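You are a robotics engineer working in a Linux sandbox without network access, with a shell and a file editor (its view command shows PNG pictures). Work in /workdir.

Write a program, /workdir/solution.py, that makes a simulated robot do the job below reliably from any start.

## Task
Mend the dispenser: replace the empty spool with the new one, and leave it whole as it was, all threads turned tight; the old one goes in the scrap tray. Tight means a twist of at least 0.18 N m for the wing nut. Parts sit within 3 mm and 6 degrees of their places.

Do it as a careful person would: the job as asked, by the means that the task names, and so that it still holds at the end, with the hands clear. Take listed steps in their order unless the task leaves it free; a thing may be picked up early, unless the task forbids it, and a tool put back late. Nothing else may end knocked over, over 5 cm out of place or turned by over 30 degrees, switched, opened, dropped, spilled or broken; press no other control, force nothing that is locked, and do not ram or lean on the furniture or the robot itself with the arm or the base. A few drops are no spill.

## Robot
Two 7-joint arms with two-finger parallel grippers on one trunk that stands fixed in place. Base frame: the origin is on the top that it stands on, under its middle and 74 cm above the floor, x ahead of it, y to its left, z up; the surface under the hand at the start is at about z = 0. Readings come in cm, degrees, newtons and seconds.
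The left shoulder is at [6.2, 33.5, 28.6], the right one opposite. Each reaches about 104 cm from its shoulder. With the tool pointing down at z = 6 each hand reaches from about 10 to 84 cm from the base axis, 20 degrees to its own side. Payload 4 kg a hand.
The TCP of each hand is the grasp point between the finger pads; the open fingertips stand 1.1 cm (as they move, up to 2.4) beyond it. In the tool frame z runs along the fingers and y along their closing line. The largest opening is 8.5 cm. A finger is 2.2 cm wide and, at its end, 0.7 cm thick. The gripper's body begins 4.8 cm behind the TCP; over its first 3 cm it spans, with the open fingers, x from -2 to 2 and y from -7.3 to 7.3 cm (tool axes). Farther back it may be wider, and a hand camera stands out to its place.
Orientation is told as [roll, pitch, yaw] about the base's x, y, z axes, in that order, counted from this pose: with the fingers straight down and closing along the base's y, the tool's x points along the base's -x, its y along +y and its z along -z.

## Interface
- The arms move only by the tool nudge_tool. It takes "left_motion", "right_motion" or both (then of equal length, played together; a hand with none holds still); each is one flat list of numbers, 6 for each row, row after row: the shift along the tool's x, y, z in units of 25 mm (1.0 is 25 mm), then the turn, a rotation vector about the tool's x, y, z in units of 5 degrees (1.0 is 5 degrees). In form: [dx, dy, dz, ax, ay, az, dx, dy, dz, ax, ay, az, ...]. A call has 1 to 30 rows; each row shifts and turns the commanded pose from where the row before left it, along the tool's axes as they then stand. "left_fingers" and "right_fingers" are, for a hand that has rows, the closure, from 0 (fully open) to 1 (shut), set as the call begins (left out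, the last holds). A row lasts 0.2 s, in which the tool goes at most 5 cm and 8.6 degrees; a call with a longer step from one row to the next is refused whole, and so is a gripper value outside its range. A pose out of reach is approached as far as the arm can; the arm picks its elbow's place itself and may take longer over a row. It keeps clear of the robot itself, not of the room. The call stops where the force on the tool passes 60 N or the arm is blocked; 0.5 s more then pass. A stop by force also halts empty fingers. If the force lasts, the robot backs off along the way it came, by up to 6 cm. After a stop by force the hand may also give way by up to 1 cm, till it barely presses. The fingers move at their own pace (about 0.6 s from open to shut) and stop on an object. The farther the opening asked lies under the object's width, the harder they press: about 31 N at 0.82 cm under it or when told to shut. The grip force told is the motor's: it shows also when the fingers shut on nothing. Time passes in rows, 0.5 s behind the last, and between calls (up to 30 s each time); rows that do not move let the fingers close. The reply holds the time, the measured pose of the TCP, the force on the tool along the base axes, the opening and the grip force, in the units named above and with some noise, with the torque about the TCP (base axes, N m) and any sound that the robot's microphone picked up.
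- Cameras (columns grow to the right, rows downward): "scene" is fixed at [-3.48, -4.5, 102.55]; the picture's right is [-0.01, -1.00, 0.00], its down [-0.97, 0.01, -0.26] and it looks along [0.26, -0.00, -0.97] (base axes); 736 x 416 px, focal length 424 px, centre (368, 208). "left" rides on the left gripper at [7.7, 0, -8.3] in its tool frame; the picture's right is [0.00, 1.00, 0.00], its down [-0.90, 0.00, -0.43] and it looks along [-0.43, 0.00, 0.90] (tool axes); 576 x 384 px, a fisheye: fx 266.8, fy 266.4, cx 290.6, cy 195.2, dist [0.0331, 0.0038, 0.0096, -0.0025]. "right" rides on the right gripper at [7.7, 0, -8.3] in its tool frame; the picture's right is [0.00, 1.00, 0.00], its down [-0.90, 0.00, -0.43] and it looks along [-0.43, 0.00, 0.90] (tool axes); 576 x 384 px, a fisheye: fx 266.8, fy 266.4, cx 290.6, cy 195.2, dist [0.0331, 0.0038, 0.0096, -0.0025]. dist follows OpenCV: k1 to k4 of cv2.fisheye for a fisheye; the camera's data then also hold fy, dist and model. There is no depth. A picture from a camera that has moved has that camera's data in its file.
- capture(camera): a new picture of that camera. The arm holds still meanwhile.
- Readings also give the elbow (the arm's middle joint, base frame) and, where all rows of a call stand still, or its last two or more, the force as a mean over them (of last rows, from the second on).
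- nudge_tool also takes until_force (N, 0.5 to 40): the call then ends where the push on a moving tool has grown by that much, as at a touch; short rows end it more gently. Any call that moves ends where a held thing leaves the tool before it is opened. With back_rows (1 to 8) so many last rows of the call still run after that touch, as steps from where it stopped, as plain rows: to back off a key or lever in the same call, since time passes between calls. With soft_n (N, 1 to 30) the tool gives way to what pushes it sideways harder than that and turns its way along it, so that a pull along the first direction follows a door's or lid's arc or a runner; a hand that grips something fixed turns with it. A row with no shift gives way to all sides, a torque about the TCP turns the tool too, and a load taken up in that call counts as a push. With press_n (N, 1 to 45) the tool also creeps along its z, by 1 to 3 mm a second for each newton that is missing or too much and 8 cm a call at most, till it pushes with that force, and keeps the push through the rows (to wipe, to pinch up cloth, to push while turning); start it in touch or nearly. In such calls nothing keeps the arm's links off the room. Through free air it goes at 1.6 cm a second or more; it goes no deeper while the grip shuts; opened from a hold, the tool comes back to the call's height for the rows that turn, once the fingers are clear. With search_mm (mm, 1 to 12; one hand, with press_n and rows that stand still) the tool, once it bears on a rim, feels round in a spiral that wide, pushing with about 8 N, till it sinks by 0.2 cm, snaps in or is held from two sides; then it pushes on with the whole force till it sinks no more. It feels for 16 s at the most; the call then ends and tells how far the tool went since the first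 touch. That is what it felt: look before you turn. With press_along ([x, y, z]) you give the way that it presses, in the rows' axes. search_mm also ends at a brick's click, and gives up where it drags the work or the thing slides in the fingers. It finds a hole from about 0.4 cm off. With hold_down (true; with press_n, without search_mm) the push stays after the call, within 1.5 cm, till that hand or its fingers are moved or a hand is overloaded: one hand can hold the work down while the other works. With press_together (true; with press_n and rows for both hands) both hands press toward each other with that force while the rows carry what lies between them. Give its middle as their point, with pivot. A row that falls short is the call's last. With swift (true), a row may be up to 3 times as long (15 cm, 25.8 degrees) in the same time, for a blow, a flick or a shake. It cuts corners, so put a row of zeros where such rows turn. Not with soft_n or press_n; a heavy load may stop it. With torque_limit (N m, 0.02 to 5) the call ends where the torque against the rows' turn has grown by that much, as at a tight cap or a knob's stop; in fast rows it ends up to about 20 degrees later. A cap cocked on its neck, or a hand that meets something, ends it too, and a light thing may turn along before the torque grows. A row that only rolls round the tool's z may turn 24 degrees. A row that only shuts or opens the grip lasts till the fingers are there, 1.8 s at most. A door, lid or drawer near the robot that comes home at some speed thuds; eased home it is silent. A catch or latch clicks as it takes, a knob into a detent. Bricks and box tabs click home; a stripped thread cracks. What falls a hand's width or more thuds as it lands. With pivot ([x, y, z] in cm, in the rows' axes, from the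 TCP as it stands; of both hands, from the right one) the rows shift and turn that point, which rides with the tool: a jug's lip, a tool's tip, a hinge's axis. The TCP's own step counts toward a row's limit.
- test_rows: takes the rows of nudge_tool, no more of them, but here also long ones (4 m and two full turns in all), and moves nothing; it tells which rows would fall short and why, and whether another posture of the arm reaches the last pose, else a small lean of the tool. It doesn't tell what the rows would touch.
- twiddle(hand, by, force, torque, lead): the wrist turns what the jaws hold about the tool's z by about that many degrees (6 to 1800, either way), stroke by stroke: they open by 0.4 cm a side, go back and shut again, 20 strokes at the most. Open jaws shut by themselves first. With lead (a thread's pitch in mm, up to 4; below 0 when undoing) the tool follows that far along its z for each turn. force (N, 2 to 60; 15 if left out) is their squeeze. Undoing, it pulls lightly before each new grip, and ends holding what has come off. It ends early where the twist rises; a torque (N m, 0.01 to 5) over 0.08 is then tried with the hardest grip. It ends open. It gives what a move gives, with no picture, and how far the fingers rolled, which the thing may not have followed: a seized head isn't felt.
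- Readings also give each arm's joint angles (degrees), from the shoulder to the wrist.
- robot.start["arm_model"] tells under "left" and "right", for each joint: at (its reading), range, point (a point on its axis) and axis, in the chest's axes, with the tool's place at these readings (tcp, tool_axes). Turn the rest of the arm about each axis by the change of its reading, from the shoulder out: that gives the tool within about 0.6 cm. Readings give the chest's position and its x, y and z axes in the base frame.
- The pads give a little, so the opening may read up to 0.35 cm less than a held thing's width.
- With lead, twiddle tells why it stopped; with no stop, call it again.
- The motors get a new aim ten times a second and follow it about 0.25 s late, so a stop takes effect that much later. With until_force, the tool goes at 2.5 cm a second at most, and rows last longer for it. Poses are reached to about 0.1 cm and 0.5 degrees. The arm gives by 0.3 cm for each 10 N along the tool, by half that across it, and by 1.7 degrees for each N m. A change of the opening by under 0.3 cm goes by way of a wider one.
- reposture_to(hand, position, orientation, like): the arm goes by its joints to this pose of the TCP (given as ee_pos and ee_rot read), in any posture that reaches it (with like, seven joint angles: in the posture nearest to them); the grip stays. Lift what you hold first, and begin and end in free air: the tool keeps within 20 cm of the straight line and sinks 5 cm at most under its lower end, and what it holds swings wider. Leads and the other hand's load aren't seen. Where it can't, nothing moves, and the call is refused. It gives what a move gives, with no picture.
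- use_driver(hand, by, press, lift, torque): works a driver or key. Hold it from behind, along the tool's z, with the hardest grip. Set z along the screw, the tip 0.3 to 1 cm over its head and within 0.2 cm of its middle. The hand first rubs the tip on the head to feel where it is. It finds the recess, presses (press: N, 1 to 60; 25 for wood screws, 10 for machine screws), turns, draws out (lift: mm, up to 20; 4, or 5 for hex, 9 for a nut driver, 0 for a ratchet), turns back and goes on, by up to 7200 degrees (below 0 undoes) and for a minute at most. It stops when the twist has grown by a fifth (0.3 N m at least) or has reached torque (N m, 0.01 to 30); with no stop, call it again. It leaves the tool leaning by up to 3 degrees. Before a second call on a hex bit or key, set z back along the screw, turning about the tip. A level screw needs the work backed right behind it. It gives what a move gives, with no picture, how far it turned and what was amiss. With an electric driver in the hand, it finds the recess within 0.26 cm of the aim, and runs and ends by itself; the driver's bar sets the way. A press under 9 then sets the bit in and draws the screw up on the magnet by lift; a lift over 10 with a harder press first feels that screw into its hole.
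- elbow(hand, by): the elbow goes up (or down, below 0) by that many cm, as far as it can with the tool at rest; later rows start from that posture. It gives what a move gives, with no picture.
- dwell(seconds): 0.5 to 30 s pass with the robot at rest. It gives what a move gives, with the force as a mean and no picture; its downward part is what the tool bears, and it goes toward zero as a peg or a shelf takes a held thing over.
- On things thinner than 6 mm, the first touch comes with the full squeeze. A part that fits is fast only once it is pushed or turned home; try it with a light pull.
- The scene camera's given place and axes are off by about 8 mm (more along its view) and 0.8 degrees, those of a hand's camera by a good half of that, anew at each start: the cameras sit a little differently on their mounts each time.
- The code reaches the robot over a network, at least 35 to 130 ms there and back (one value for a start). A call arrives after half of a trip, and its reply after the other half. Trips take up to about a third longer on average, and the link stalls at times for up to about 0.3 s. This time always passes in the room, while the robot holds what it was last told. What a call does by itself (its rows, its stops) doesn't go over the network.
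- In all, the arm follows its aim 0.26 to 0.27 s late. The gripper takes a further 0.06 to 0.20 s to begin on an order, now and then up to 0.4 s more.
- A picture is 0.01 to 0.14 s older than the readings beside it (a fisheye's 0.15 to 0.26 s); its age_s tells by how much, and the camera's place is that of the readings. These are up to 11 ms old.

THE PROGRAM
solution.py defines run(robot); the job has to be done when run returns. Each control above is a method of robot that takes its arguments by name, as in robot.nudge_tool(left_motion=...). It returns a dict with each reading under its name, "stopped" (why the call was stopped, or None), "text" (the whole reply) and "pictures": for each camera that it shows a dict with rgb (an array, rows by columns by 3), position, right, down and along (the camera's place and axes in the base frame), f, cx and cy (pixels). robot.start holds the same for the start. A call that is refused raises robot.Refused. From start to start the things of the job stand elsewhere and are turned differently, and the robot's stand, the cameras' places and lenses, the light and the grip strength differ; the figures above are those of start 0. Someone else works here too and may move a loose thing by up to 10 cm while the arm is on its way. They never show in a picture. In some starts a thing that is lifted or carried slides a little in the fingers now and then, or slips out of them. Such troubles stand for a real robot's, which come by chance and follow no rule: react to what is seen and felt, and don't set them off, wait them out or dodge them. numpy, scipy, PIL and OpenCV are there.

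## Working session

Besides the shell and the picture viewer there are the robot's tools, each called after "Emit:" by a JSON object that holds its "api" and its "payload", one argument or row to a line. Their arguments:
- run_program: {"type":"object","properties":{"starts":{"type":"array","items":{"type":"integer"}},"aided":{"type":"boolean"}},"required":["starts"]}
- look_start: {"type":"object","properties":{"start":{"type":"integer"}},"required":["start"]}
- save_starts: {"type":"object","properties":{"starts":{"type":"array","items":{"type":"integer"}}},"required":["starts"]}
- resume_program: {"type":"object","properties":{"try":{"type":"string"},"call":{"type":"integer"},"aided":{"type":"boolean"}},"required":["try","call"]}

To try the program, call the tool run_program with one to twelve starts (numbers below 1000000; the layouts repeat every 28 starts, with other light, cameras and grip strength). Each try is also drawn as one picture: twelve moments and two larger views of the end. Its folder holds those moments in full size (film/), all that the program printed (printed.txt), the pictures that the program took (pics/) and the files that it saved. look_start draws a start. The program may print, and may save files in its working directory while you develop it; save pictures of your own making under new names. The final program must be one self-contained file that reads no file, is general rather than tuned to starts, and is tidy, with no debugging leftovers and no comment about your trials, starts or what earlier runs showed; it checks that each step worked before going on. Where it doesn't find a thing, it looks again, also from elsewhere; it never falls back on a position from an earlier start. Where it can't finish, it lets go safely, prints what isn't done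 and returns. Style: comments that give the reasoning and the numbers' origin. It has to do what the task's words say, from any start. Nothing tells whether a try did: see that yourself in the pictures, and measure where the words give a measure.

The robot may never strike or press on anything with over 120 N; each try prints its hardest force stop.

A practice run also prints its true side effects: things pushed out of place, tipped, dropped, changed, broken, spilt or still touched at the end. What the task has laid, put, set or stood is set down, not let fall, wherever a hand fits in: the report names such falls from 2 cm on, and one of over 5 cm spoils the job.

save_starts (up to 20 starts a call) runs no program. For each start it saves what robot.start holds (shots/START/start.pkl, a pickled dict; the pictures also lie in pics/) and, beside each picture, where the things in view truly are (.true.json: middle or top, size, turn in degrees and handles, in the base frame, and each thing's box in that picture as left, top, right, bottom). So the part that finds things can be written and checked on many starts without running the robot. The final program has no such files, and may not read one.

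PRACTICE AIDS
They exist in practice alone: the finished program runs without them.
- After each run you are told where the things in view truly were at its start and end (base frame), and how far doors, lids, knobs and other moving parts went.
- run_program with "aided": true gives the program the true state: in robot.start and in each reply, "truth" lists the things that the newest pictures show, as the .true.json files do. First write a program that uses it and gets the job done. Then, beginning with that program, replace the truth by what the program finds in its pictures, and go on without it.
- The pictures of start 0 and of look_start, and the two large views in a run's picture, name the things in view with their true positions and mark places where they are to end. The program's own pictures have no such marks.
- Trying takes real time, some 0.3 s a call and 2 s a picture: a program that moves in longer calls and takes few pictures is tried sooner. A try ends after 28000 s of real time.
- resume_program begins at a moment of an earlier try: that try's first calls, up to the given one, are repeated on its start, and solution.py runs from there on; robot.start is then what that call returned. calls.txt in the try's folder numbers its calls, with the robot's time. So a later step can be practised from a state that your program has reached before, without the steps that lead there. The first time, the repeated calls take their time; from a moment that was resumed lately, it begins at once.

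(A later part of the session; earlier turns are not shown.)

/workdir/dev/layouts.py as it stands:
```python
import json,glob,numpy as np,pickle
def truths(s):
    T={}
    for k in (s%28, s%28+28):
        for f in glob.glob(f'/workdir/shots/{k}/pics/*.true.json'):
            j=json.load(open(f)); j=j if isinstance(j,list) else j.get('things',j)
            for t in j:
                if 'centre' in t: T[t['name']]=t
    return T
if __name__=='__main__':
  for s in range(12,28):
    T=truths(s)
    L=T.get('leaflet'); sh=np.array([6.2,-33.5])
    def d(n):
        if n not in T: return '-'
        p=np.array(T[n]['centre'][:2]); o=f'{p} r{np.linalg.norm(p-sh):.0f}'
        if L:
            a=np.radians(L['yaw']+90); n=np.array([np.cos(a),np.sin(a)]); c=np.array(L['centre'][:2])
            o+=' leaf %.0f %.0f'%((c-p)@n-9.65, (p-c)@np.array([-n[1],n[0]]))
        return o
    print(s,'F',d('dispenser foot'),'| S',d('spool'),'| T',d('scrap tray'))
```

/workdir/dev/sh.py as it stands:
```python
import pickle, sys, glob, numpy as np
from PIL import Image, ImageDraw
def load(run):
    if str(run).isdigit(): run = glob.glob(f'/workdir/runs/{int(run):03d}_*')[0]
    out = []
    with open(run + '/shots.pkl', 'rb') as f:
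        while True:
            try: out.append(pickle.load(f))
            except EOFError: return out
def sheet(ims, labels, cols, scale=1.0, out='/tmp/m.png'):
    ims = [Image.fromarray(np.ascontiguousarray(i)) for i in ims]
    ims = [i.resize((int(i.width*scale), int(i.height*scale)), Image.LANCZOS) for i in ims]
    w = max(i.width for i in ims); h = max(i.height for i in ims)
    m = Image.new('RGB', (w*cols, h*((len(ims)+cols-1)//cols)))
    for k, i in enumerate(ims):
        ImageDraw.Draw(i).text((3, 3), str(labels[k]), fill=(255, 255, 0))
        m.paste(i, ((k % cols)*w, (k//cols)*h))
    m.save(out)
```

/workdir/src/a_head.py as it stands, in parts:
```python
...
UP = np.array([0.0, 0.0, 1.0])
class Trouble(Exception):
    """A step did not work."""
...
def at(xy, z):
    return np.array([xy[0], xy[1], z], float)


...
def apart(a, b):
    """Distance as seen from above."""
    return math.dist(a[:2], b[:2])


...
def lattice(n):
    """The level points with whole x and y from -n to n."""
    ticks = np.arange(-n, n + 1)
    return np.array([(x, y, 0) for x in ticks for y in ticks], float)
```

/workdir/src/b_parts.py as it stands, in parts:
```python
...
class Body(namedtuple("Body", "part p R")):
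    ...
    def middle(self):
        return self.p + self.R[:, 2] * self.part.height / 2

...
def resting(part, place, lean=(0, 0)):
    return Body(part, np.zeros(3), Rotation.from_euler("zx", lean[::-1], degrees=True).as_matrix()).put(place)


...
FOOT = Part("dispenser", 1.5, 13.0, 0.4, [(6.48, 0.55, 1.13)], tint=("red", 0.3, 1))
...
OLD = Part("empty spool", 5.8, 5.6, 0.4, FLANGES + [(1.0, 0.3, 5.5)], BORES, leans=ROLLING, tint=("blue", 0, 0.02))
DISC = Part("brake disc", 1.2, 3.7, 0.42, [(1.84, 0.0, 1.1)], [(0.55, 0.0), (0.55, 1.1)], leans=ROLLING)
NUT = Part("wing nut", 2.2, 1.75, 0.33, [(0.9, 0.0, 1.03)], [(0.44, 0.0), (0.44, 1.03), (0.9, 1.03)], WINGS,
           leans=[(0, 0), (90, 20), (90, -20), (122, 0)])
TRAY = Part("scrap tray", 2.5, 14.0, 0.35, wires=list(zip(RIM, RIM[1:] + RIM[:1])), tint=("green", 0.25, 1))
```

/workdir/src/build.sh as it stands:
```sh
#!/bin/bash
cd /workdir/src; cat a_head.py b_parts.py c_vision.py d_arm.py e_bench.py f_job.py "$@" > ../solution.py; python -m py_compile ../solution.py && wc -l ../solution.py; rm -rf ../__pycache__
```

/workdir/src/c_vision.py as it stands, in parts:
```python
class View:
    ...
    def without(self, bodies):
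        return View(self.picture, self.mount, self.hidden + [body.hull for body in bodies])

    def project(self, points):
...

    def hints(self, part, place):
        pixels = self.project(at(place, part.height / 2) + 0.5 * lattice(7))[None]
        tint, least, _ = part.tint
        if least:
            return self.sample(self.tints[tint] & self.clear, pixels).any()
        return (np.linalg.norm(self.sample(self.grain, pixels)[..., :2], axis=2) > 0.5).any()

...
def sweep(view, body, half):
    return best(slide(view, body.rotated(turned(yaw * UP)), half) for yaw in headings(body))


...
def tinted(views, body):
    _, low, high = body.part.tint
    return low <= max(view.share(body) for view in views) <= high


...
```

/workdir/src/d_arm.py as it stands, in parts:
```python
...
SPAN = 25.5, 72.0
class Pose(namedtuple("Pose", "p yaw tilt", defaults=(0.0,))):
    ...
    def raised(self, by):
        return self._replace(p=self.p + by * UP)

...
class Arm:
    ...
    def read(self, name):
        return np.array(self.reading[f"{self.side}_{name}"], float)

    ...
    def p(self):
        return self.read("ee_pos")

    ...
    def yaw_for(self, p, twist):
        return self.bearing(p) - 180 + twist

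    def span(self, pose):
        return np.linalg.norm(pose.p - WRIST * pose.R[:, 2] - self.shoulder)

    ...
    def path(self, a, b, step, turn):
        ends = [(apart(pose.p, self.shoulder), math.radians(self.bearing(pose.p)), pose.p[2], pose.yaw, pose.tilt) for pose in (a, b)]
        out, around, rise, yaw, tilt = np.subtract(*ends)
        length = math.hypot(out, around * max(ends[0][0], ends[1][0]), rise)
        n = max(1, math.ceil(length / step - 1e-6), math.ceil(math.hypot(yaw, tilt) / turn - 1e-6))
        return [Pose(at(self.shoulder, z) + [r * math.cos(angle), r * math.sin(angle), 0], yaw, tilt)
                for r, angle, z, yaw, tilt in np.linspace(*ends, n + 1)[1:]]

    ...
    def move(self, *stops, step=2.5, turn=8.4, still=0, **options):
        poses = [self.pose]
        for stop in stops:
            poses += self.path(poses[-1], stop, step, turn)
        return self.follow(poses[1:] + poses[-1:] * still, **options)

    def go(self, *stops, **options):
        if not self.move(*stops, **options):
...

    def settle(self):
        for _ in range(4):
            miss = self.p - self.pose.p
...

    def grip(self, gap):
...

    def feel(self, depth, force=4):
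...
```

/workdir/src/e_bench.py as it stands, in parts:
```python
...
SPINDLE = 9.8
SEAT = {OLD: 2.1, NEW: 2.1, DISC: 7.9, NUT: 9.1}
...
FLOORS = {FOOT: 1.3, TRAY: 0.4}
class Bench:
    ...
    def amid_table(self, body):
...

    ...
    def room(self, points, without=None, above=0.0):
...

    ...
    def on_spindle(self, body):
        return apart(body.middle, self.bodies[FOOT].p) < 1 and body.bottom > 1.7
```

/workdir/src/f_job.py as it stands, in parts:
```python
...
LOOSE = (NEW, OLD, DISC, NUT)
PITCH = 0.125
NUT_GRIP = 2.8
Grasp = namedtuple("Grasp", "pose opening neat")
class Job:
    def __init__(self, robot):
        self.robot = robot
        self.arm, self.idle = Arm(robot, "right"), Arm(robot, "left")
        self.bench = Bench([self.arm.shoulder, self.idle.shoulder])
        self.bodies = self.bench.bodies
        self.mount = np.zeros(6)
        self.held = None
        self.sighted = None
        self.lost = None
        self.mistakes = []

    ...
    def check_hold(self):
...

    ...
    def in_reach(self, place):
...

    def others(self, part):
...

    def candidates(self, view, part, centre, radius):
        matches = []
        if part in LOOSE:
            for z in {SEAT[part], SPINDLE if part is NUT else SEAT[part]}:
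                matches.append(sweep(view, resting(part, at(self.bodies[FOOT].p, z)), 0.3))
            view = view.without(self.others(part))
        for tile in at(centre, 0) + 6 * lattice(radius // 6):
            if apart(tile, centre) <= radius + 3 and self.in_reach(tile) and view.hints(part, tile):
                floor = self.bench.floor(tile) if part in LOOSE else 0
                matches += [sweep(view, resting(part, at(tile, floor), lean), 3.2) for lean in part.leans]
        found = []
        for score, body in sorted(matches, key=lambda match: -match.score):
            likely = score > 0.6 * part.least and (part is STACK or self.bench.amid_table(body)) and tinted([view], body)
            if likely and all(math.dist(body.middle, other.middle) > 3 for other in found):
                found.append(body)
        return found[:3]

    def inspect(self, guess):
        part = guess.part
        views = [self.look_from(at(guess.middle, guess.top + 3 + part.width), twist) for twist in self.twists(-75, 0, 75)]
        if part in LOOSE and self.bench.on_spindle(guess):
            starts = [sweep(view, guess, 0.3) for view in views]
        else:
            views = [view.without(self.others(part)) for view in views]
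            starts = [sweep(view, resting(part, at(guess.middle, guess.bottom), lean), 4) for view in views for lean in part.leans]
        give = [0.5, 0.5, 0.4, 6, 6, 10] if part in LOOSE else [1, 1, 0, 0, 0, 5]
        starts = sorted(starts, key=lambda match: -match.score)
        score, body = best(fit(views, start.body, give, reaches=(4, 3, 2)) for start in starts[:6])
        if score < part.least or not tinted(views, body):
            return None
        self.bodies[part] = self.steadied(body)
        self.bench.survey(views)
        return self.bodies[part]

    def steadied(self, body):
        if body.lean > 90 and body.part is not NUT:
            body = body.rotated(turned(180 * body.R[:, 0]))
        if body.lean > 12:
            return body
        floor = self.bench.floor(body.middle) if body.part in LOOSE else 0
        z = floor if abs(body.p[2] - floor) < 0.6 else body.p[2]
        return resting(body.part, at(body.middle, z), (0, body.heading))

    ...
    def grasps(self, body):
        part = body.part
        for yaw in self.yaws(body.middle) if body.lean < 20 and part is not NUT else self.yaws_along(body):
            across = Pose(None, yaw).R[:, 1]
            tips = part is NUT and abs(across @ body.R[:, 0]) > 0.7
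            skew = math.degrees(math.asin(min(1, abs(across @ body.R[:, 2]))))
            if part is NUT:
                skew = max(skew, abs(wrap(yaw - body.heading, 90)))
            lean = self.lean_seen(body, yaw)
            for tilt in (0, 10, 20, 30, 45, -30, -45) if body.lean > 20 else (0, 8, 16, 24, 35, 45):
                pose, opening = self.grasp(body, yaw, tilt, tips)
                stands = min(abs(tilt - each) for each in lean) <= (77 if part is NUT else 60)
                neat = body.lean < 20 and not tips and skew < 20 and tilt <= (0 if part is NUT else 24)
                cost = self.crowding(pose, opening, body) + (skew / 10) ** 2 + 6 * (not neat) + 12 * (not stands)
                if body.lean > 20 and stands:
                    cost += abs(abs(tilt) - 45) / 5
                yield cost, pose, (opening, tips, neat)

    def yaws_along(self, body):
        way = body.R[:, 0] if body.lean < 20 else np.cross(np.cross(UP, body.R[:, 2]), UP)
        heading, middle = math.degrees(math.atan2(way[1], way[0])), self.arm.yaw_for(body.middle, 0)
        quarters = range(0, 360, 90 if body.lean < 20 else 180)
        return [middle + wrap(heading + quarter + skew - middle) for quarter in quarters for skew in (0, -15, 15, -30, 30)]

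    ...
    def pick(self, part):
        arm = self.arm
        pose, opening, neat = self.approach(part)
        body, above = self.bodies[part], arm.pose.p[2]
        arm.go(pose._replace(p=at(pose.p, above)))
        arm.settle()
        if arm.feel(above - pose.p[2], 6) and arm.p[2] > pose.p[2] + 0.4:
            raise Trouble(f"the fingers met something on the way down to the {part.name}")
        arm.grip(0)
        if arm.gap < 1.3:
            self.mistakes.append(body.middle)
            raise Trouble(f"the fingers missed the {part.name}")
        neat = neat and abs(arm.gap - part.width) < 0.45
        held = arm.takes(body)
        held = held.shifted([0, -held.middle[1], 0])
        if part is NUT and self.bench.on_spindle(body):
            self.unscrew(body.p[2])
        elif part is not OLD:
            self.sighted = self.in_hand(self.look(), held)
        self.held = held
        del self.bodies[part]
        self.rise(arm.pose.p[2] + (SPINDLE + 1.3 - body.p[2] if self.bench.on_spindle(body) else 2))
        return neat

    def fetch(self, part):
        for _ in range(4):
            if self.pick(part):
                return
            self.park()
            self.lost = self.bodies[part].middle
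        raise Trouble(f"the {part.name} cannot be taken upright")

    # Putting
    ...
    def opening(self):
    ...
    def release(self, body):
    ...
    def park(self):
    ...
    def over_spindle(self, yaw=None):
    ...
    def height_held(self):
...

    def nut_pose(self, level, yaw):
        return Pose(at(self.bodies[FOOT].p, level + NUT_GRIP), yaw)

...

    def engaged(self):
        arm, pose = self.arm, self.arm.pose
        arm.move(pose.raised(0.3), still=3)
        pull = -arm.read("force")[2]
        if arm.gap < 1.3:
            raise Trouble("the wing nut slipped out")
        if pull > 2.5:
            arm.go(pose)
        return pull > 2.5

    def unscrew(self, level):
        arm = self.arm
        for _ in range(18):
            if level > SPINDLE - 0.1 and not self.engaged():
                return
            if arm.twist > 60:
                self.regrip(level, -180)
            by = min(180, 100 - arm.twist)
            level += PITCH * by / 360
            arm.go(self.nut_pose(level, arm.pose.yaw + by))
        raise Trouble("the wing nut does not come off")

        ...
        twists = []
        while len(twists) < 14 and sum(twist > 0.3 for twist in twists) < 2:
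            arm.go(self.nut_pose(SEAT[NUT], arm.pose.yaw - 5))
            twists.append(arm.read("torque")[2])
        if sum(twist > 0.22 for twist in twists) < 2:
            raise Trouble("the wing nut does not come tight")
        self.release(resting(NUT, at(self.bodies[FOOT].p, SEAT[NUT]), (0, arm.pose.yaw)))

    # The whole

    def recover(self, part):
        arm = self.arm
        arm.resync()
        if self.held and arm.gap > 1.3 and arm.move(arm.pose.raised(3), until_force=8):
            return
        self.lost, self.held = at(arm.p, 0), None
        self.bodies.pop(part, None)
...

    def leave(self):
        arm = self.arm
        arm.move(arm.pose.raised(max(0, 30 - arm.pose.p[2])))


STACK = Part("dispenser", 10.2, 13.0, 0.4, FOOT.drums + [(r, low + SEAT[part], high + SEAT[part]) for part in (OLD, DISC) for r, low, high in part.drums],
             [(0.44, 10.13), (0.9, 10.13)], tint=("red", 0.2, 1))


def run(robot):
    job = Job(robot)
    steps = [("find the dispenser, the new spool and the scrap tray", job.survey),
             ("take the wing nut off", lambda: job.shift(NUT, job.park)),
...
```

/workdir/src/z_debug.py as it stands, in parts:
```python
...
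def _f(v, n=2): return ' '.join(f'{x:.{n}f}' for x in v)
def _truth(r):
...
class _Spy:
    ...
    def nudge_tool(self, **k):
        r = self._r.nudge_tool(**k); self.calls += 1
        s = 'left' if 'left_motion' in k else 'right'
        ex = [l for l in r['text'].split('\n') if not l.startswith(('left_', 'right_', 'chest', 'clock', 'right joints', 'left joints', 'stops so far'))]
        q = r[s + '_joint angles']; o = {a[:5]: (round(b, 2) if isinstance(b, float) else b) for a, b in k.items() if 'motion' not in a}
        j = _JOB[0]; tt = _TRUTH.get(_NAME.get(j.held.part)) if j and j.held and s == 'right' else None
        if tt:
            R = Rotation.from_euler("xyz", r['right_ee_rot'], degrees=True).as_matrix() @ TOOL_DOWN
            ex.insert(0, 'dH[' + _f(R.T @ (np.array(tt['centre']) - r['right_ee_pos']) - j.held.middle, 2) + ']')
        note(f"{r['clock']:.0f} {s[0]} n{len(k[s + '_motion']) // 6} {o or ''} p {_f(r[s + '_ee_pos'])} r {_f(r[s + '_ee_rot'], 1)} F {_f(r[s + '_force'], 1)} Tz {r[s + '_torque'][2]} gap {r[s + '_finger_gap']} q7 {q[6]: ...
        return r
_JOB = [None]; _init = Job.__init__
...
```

View /tmp/m.png

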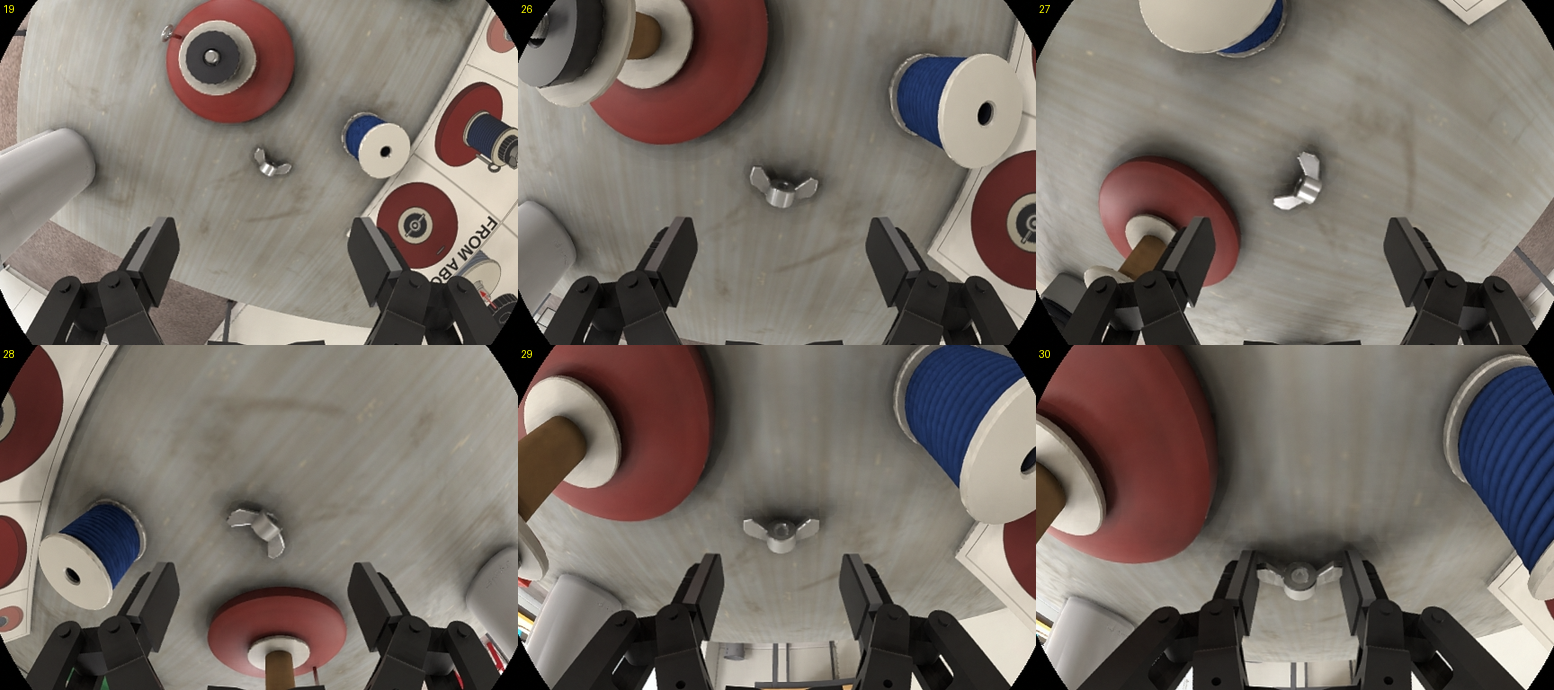

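```bash
cd /workdir; python - <<'E'
import sys; sys.path.insert(0,'dev')
from sh import *
from layouts import truths
S=load('/workdir/runs/022_start2')
import re
ims=[];lab=[]
for i in range(13,31):
    ims.append(S[i]['pic']['rgb'][60:330,140:440]); lab.append(i)
sheet(ims,lab,6,0.85)
for n in range(28):
    T=truths(n)
    g=lambda k:[t for t in T if t['name']==k and 'centre' in t] if isinstance(T,list) else [T[k]] if k in T else []
    d=lambda k:(round(float(np.hypot(g(k)[0]['centre'][0]-6.2,g(k)[0]['centre'][1]+33.5))) if g(k) else None)
    print(n,d('dispenser foot'),d('spool'),d('scrap tray'),end=' | ')
E
```

```text
Traceback (most recent call last):
  File "<stdin>", line 8, in <module>
IndexError: list index out of range
```

View /tmp/m.png

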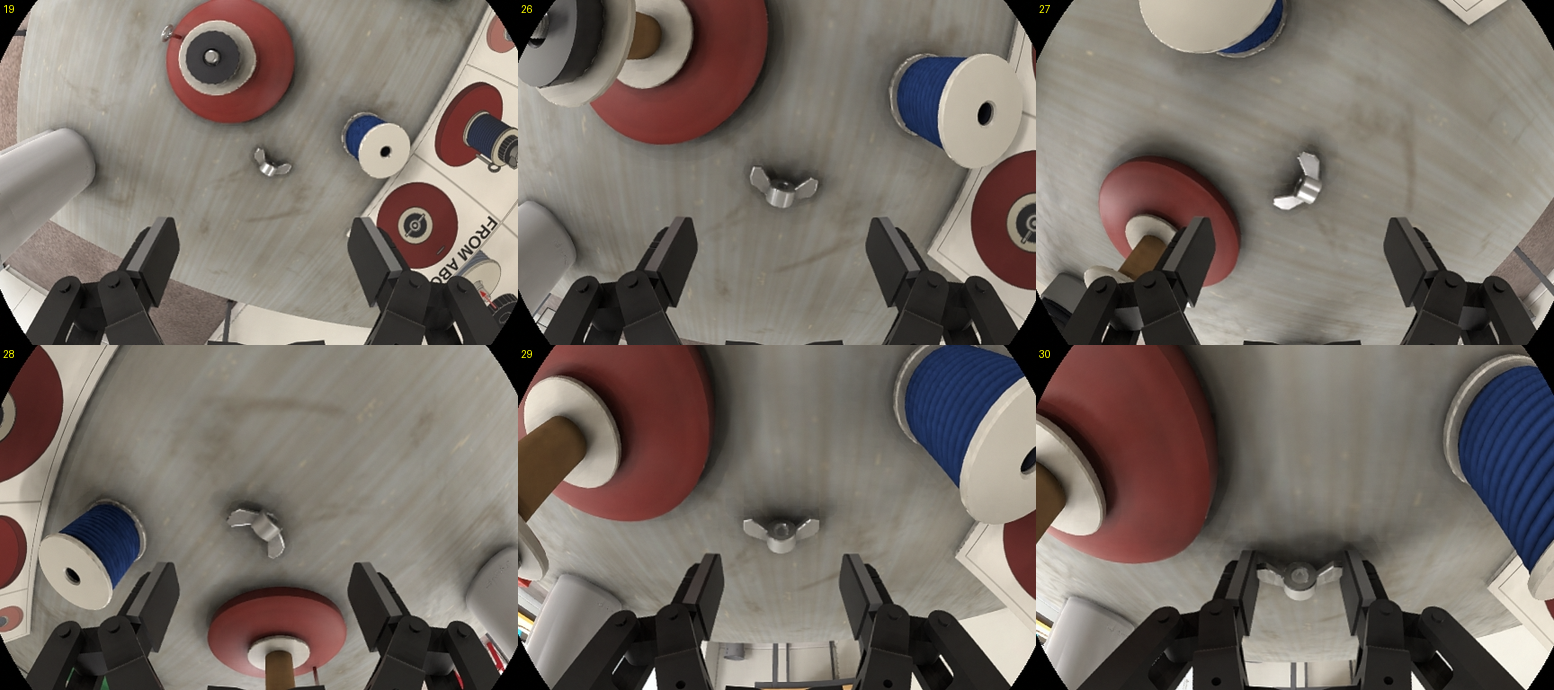

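```bash
cd /workdir; cat dev/layouts.py | head -20; python - <<'E'
import sys; sys.path.insert(0,'dev')
from sh import *
from layouts import truths
S=load('/workdir/runs/022_start2')
ims=[];lab=[]
for i in range(13,len(S)):
    ims.append(S[i]['pic']['rgb'][60:330,140:440]); lab.append(i)
sheet(ims,lab,6,0.85)
for n in range(28):
    T=truths(n)
    g=lambda k:[t for t in T if t['name']==k and 'centre' in t] if isinstance(T,list) else [T[k]] if k in T else []
    d=lambda k:(round(float(np.hypot(g(k)[0]['centre'][0]-6.2,g(k)[0]['centre'][1]+33.5))) if g(k) else None)
    print(n,d('dispenser foot'),d('spool'),d('scrap tray'),end=' | ')
E
```

```text
import json,glob,numpy as np,pickle
def truths(s):
    T={}
    for k in (s%28, s%28+28):
        for f in glob.glob(f'/workdir/shots/{k}/pics/*.true.json'):
            j=json.load(open(f)); j=j if isinstance(j,list) else j.get('things',j)
            for t in j:
                if 'centre' in t: T[t['name']]=t
    return T
if __name__=='__main__':
  for s in range(12,28):
    T=truths(s)
    L=T.get('leaflet'); sh=np.array([6.2,-33.5])
    def d(n):
        if n not in T: return '-'
        p=np.array(T[n]['centre'][:2]); o=f'{p} r{np.linalg.norm(p-sh):.0f}'
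        if L:
            a=np.radians(L['yaw']+90); n=np.array([np.cos(a),np.sin(a)]); c=np.array(L['centre'][:2])
            o+=' leaf %.0f %.0f'%((c-p)@n-9.65, (p-c)@np.array([-n[1],n[0]]))
        return o
0 34 16 55 | 1 29 33 18 | 2 42 37 62 | 3 26 39 53 | 4 41 31 62 | 5 30 44 None | 6 24 51 22 | 7 29 35 53 | 8 30 31 None | 9 31 39 53 | 10 30 32 23 | 11 26 35 53 | 12 34 20 53 | 13 28 46 None | 14 25 41 None | 15 22 31 18 | 16 23 46 28 | 17 33 24 53 | 18 23 37 None | 19 33 32 53 | 20 28 33 23 | 21 22 35 25 | 22 36 23 53 | 23 36 30 62 | 24 25 49 None | 25 39 35 53 | 26 32 41 None | 27 29 43 25 | 
```

View /tmp/m.png

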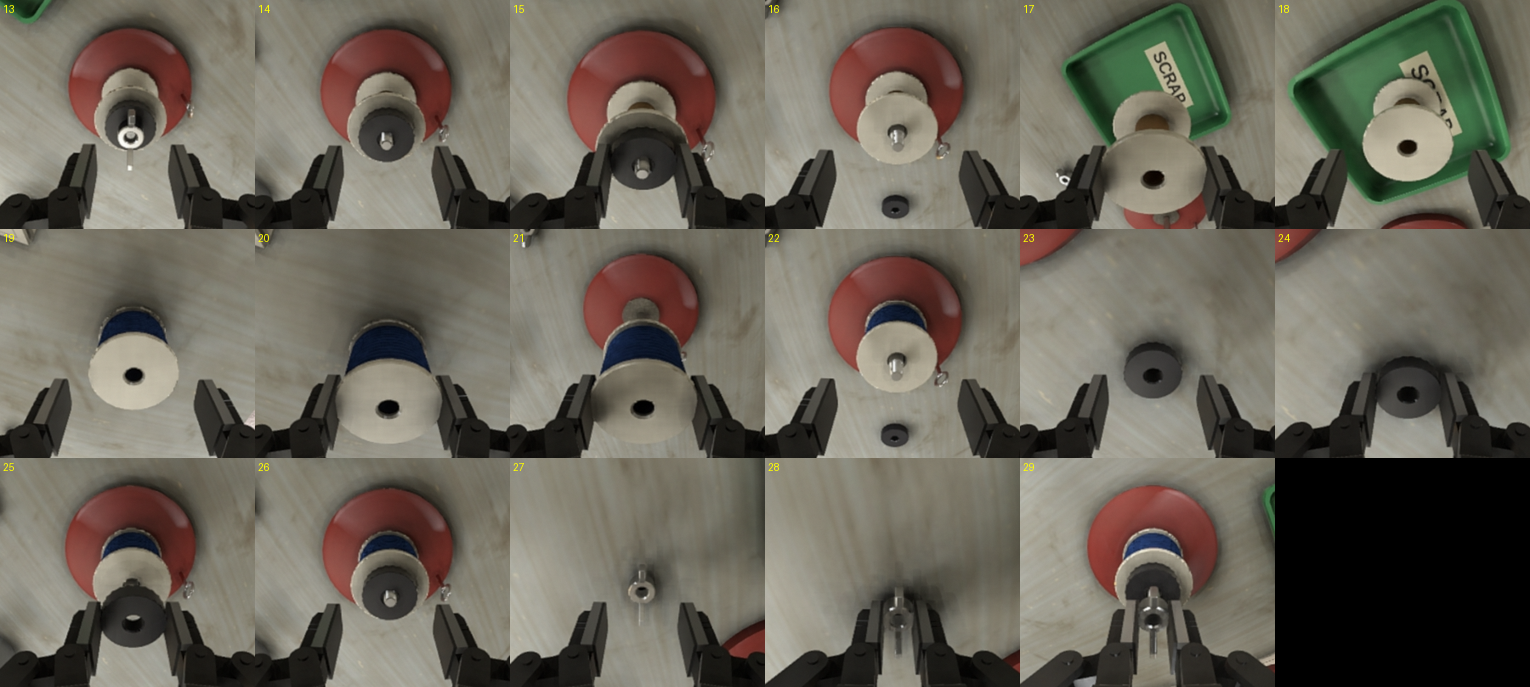

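```bash
cd /workdir; cat > dev/ed.py <<'E'
def sub(f, a, b):
    f = f'/workdir/src/{f}.py'; s = open(f).read(); assert s.count(a) == 1, (s.count(a), f, a); open(f, 'w').write(s.replace(a, b))
def cut(f, a, b, new):
    f = f'/workdir/src/{f}.py'; s = open(f).read(); i = s.index(a); j = s.index(b, i); open(f, 'w').write(s[:i] + new + s[j:])
E
python - <<'E'
import sys; sys.path.insert(0,'dev')
from ed import *
cut('c_vision', "    def hints(self", "        tint, least", "    def hints(self, part, spots):\n        pixels = self.project(spots)[None]\n")
f='f_job'
cut(f, "    def candidates(self", "    def inspect(self", '''    def could_be(self, part, spots):
        if part in (OLD, DISC, NUT):
            return self.bench.room(spots, part) > 0.5
        return np.ones(len(spots), bool)

    def candidates(self, view, part, centre, radius):
        matches = []
        if part in LOOSE:
            matches.append(sweep(view, resting(part, at(self.bodies[FOOT].p, self.seats[part])), 0.3))
            view = view.without(self.others(part))
        for tile in at(centre, 0) + 6 * lattice(radius // 6):
            if apart(tile, centre) > radius + 3 or not self.in_reach(tile):
                continue
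            floor = self.bench.floor(tile) if part in LOOSE else 0
            spots = at(tile, floor + part.height / 2) + 0.5 * lattice(7)
            spots = spots[self.could_be(part, spots)]
            if len(spots) and view.hints(part, spots):
                matches += [sweep(view, resting(part, at(tile, floor), lean), 3.2) for lean in part.leans]
        found = []
        for score, body in sorted(matches, key=lambda match: -match.score):
            new = all(math.dist(body.middle, other.middle) > 3 for other in found)
            if score > 0.6 * part.least and new and self.plausible([view], body):
                found.append(body)
        return found[:3]

    def plausible(self, views, body):
        if not tinted(views, body):
            return False
        if body.part is STACK or self.bench.on_spindle(body):
            return True
        return self.bench.amid_table(body) and self.could_be(body.part, body.middle[None])[0]

''')
sub(f, "if score < part.least or not tinted(views, body):\n            return None\n        self.bodies[part] = self.steadied(body)", "if score < part.least or not self.plausible(views, body):\n            return None\n        self.bodies[part] = self.steadied(body)")
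sub(f, "        floor = self.bench.floor(body.middle) if body.part in LOOSE else 0\n", '''        if self.bench.on_spindle(body):
            floor = self.seats[body.part]
        else:
            floor = self.bench.floor(body.middle) if body.part in LOOSE else 0
''')
sub(f, "        self.mount = np.zeros(6)\n", "        self.seats = dict(SEAT)\n        self.mount = np.zeros(6)\n")
sub(f, '''                neat = body.lean < 20 and not tips and skew < 20 and tilt <= (0 if part is NUT else 24)
''', '''                neat = body.lean < 20 and not tips and skew < 20 and tilt <= (0 if part is NUT else 24)
                neat = neat and self.delivers(part, pose.p[2] - body.bottom, tilt)
''')
sub(f, "    def yaws_along(self", '''    def delivers(self, part, height, tilt):
        goal = at(self.bodies[TRAY].p, FLOORS[TRAY]) if part is OLD else at(self.bodies[FOOT].p, SEAT[part])
        return part is NUT or self.arm.span(Pose(goal + height * UP, self.arm.yaw_for(goal, 0), tilt)) > SPAN[0] + 1

    def yaws_along(self''')
sub(f, "            self.unscrew(body.p[2])\n", "            self.unscrew()\n")
sub(f, '''            self.park()
            self.lost = self.bodies[part].middle
''', '''            self.park()
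            if not self.inspect(self.bodies[part]):
                self.lost = self.bodies[part].middle
''')
cut(f, "    def nut_pose(self", "    def engaged(self", '''    def nut_pose(self, by):
        level = np.clip(self.seats[NUT] + PITCH * by / 360, SEAT[NUT], SPINDLE)
        return Pose(at(self.bodies[FOOT].p, level + NUT_GRIP), self.arm.pose.yaw + by)

    def turn_nut(self, by, limit):
        arm, before = self.arm, self.arm.pose.yaw
        free = arm.move(self.nut_pose(by), torque_limit=limit)
        self.seats[NUT] = np.clip(self.seats[NUT] + PITCH * (arm.pose.yaw - before) / 360, SEAT[NUT], SPINDLE)
        return free

    def regrip(self, by):
        arm = self.arm
        arm.grip(5.6)
        arm.go(self.nut_pose(0)._replace(yaw=arm.pose.yaw + by), turn=12)
        arm.settle()
        arm.grip(0)
        if abs(arm.gap - NUT.width) > 0.45:
            raise Trouble("the fingers missed the hub of the wing nut")

''')
cut(f, "    def unscrew(self", "    # The whole", '''    def unscrew(self):
        arm, free = self.arm, True
        for _ in range(18):
            if (self.seats[NUT] > SPINDLE - 0.1 or not free) and not self.engaged():
                self.seats[NUT] = SPINDLE
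                return
            if not free:
                raise Trouble("the wing nut is stuck")
            if arm.twist > 60:
                self.regrip(-180)
            free = self.turn_nut(min(180, 100 - arm.twist), 0.4 if self.seats[NUT] < SEAT[NUT] + 0.05 else 0.25)
        raise Trouble("the wing nut does not come off")

    def screw_on(self):
        arm = self.arm
        self.over_spindle(arm.yaw_for(self.bodies[FOOT].p, 90))
        if not arm.feel(1.5) or abs(self.height_held() - SPINDLE) > 0.55:
            raise Trouble("the wing nut did not meet the tip of the spindle")
        self.check_hold()
        for stroke in range(4):
            if stroke:
                self.regrip(180)
            arm.go(arm.pose._replace(yaw=arm.pose.yaw - 180), press_n=5, torque_limit=0.25)
            if self.engaged():
                break
        else:
            raise Trouble("the wing nut does not take the thread")
        self.held, self.seats[NUT] = None, SPINDLE - PITCH / 2
        for _ in range(16):
            self.regrip(180)
            if not self.turn_nut(-180, 0.14):
                if self.seats[NUT] > SEAT[NUT] + 0.2:
                    raise Trouble("the wing nut binds before it is down")
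                return self.tighten()
        raise Trouble("the wing nut never comes down")

    def tighten(self):
        arm = self.arm
        self.seats[NUT] = SEAT[NUT]
        if arm.twist < -40:
            self.regrip(180)
        twists = []
        while len(twists) < 14 and sum(twist > 0.3 for twist in twists) < 2:
            arm.go(self.nut_pose(-5))
            twists.append(arm.read("torque")[2])
        if sum(twist > 0.22 for twist in twists) < 2:
            raise Trouble("the wing nut does not come tight")
        self.release(resting(NUT, at(self.bodies[FOOT].p, SEAT[NUT]), (0, arm.pose.yaw)))

''')
sub(f, "NUT_GRIP = 2.8", "NUT_GRIP = 2.75")
cut(f, "    def leave(self", "STACK = Part", '''    def leave(self):
        arm = self.arm
        if self.held:
            try:
                self.park()
            except (Trouble, self.robot.Refused):
                arm.feel(arm.pose.p[2])
                arm.grip(self.opening())
        arm.move(arm.pose.raised(max(0, 30 - arm.pose.p[2])))


''')
sub('e_bench', "return apart(body.middle, self.bodies[FOOT].p) < 1 and body.bottom > 1.7", "return apart(body.middle, self.bodies[FOOT].p) < 1 and body.bottom > 1.7")
sub('b_parts', '"wing nut", 2.2, 1.75, 0.33', '"wing nut", 2.2, 1.75, 0.28')
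f='z_debug'
sub(f, "        j = _JOB[0];", "        _tr = _truth(r); j = _JOB[0];")
sub(f, '''el {_f(r[s + '_elbow'], 0)}", _truth(r),''', '''el {_f(r[s + '_elbow'], 0)}", _tr,''')
E
src/build.sh z_debug.py
```

```text
1221 ../solution.py
```

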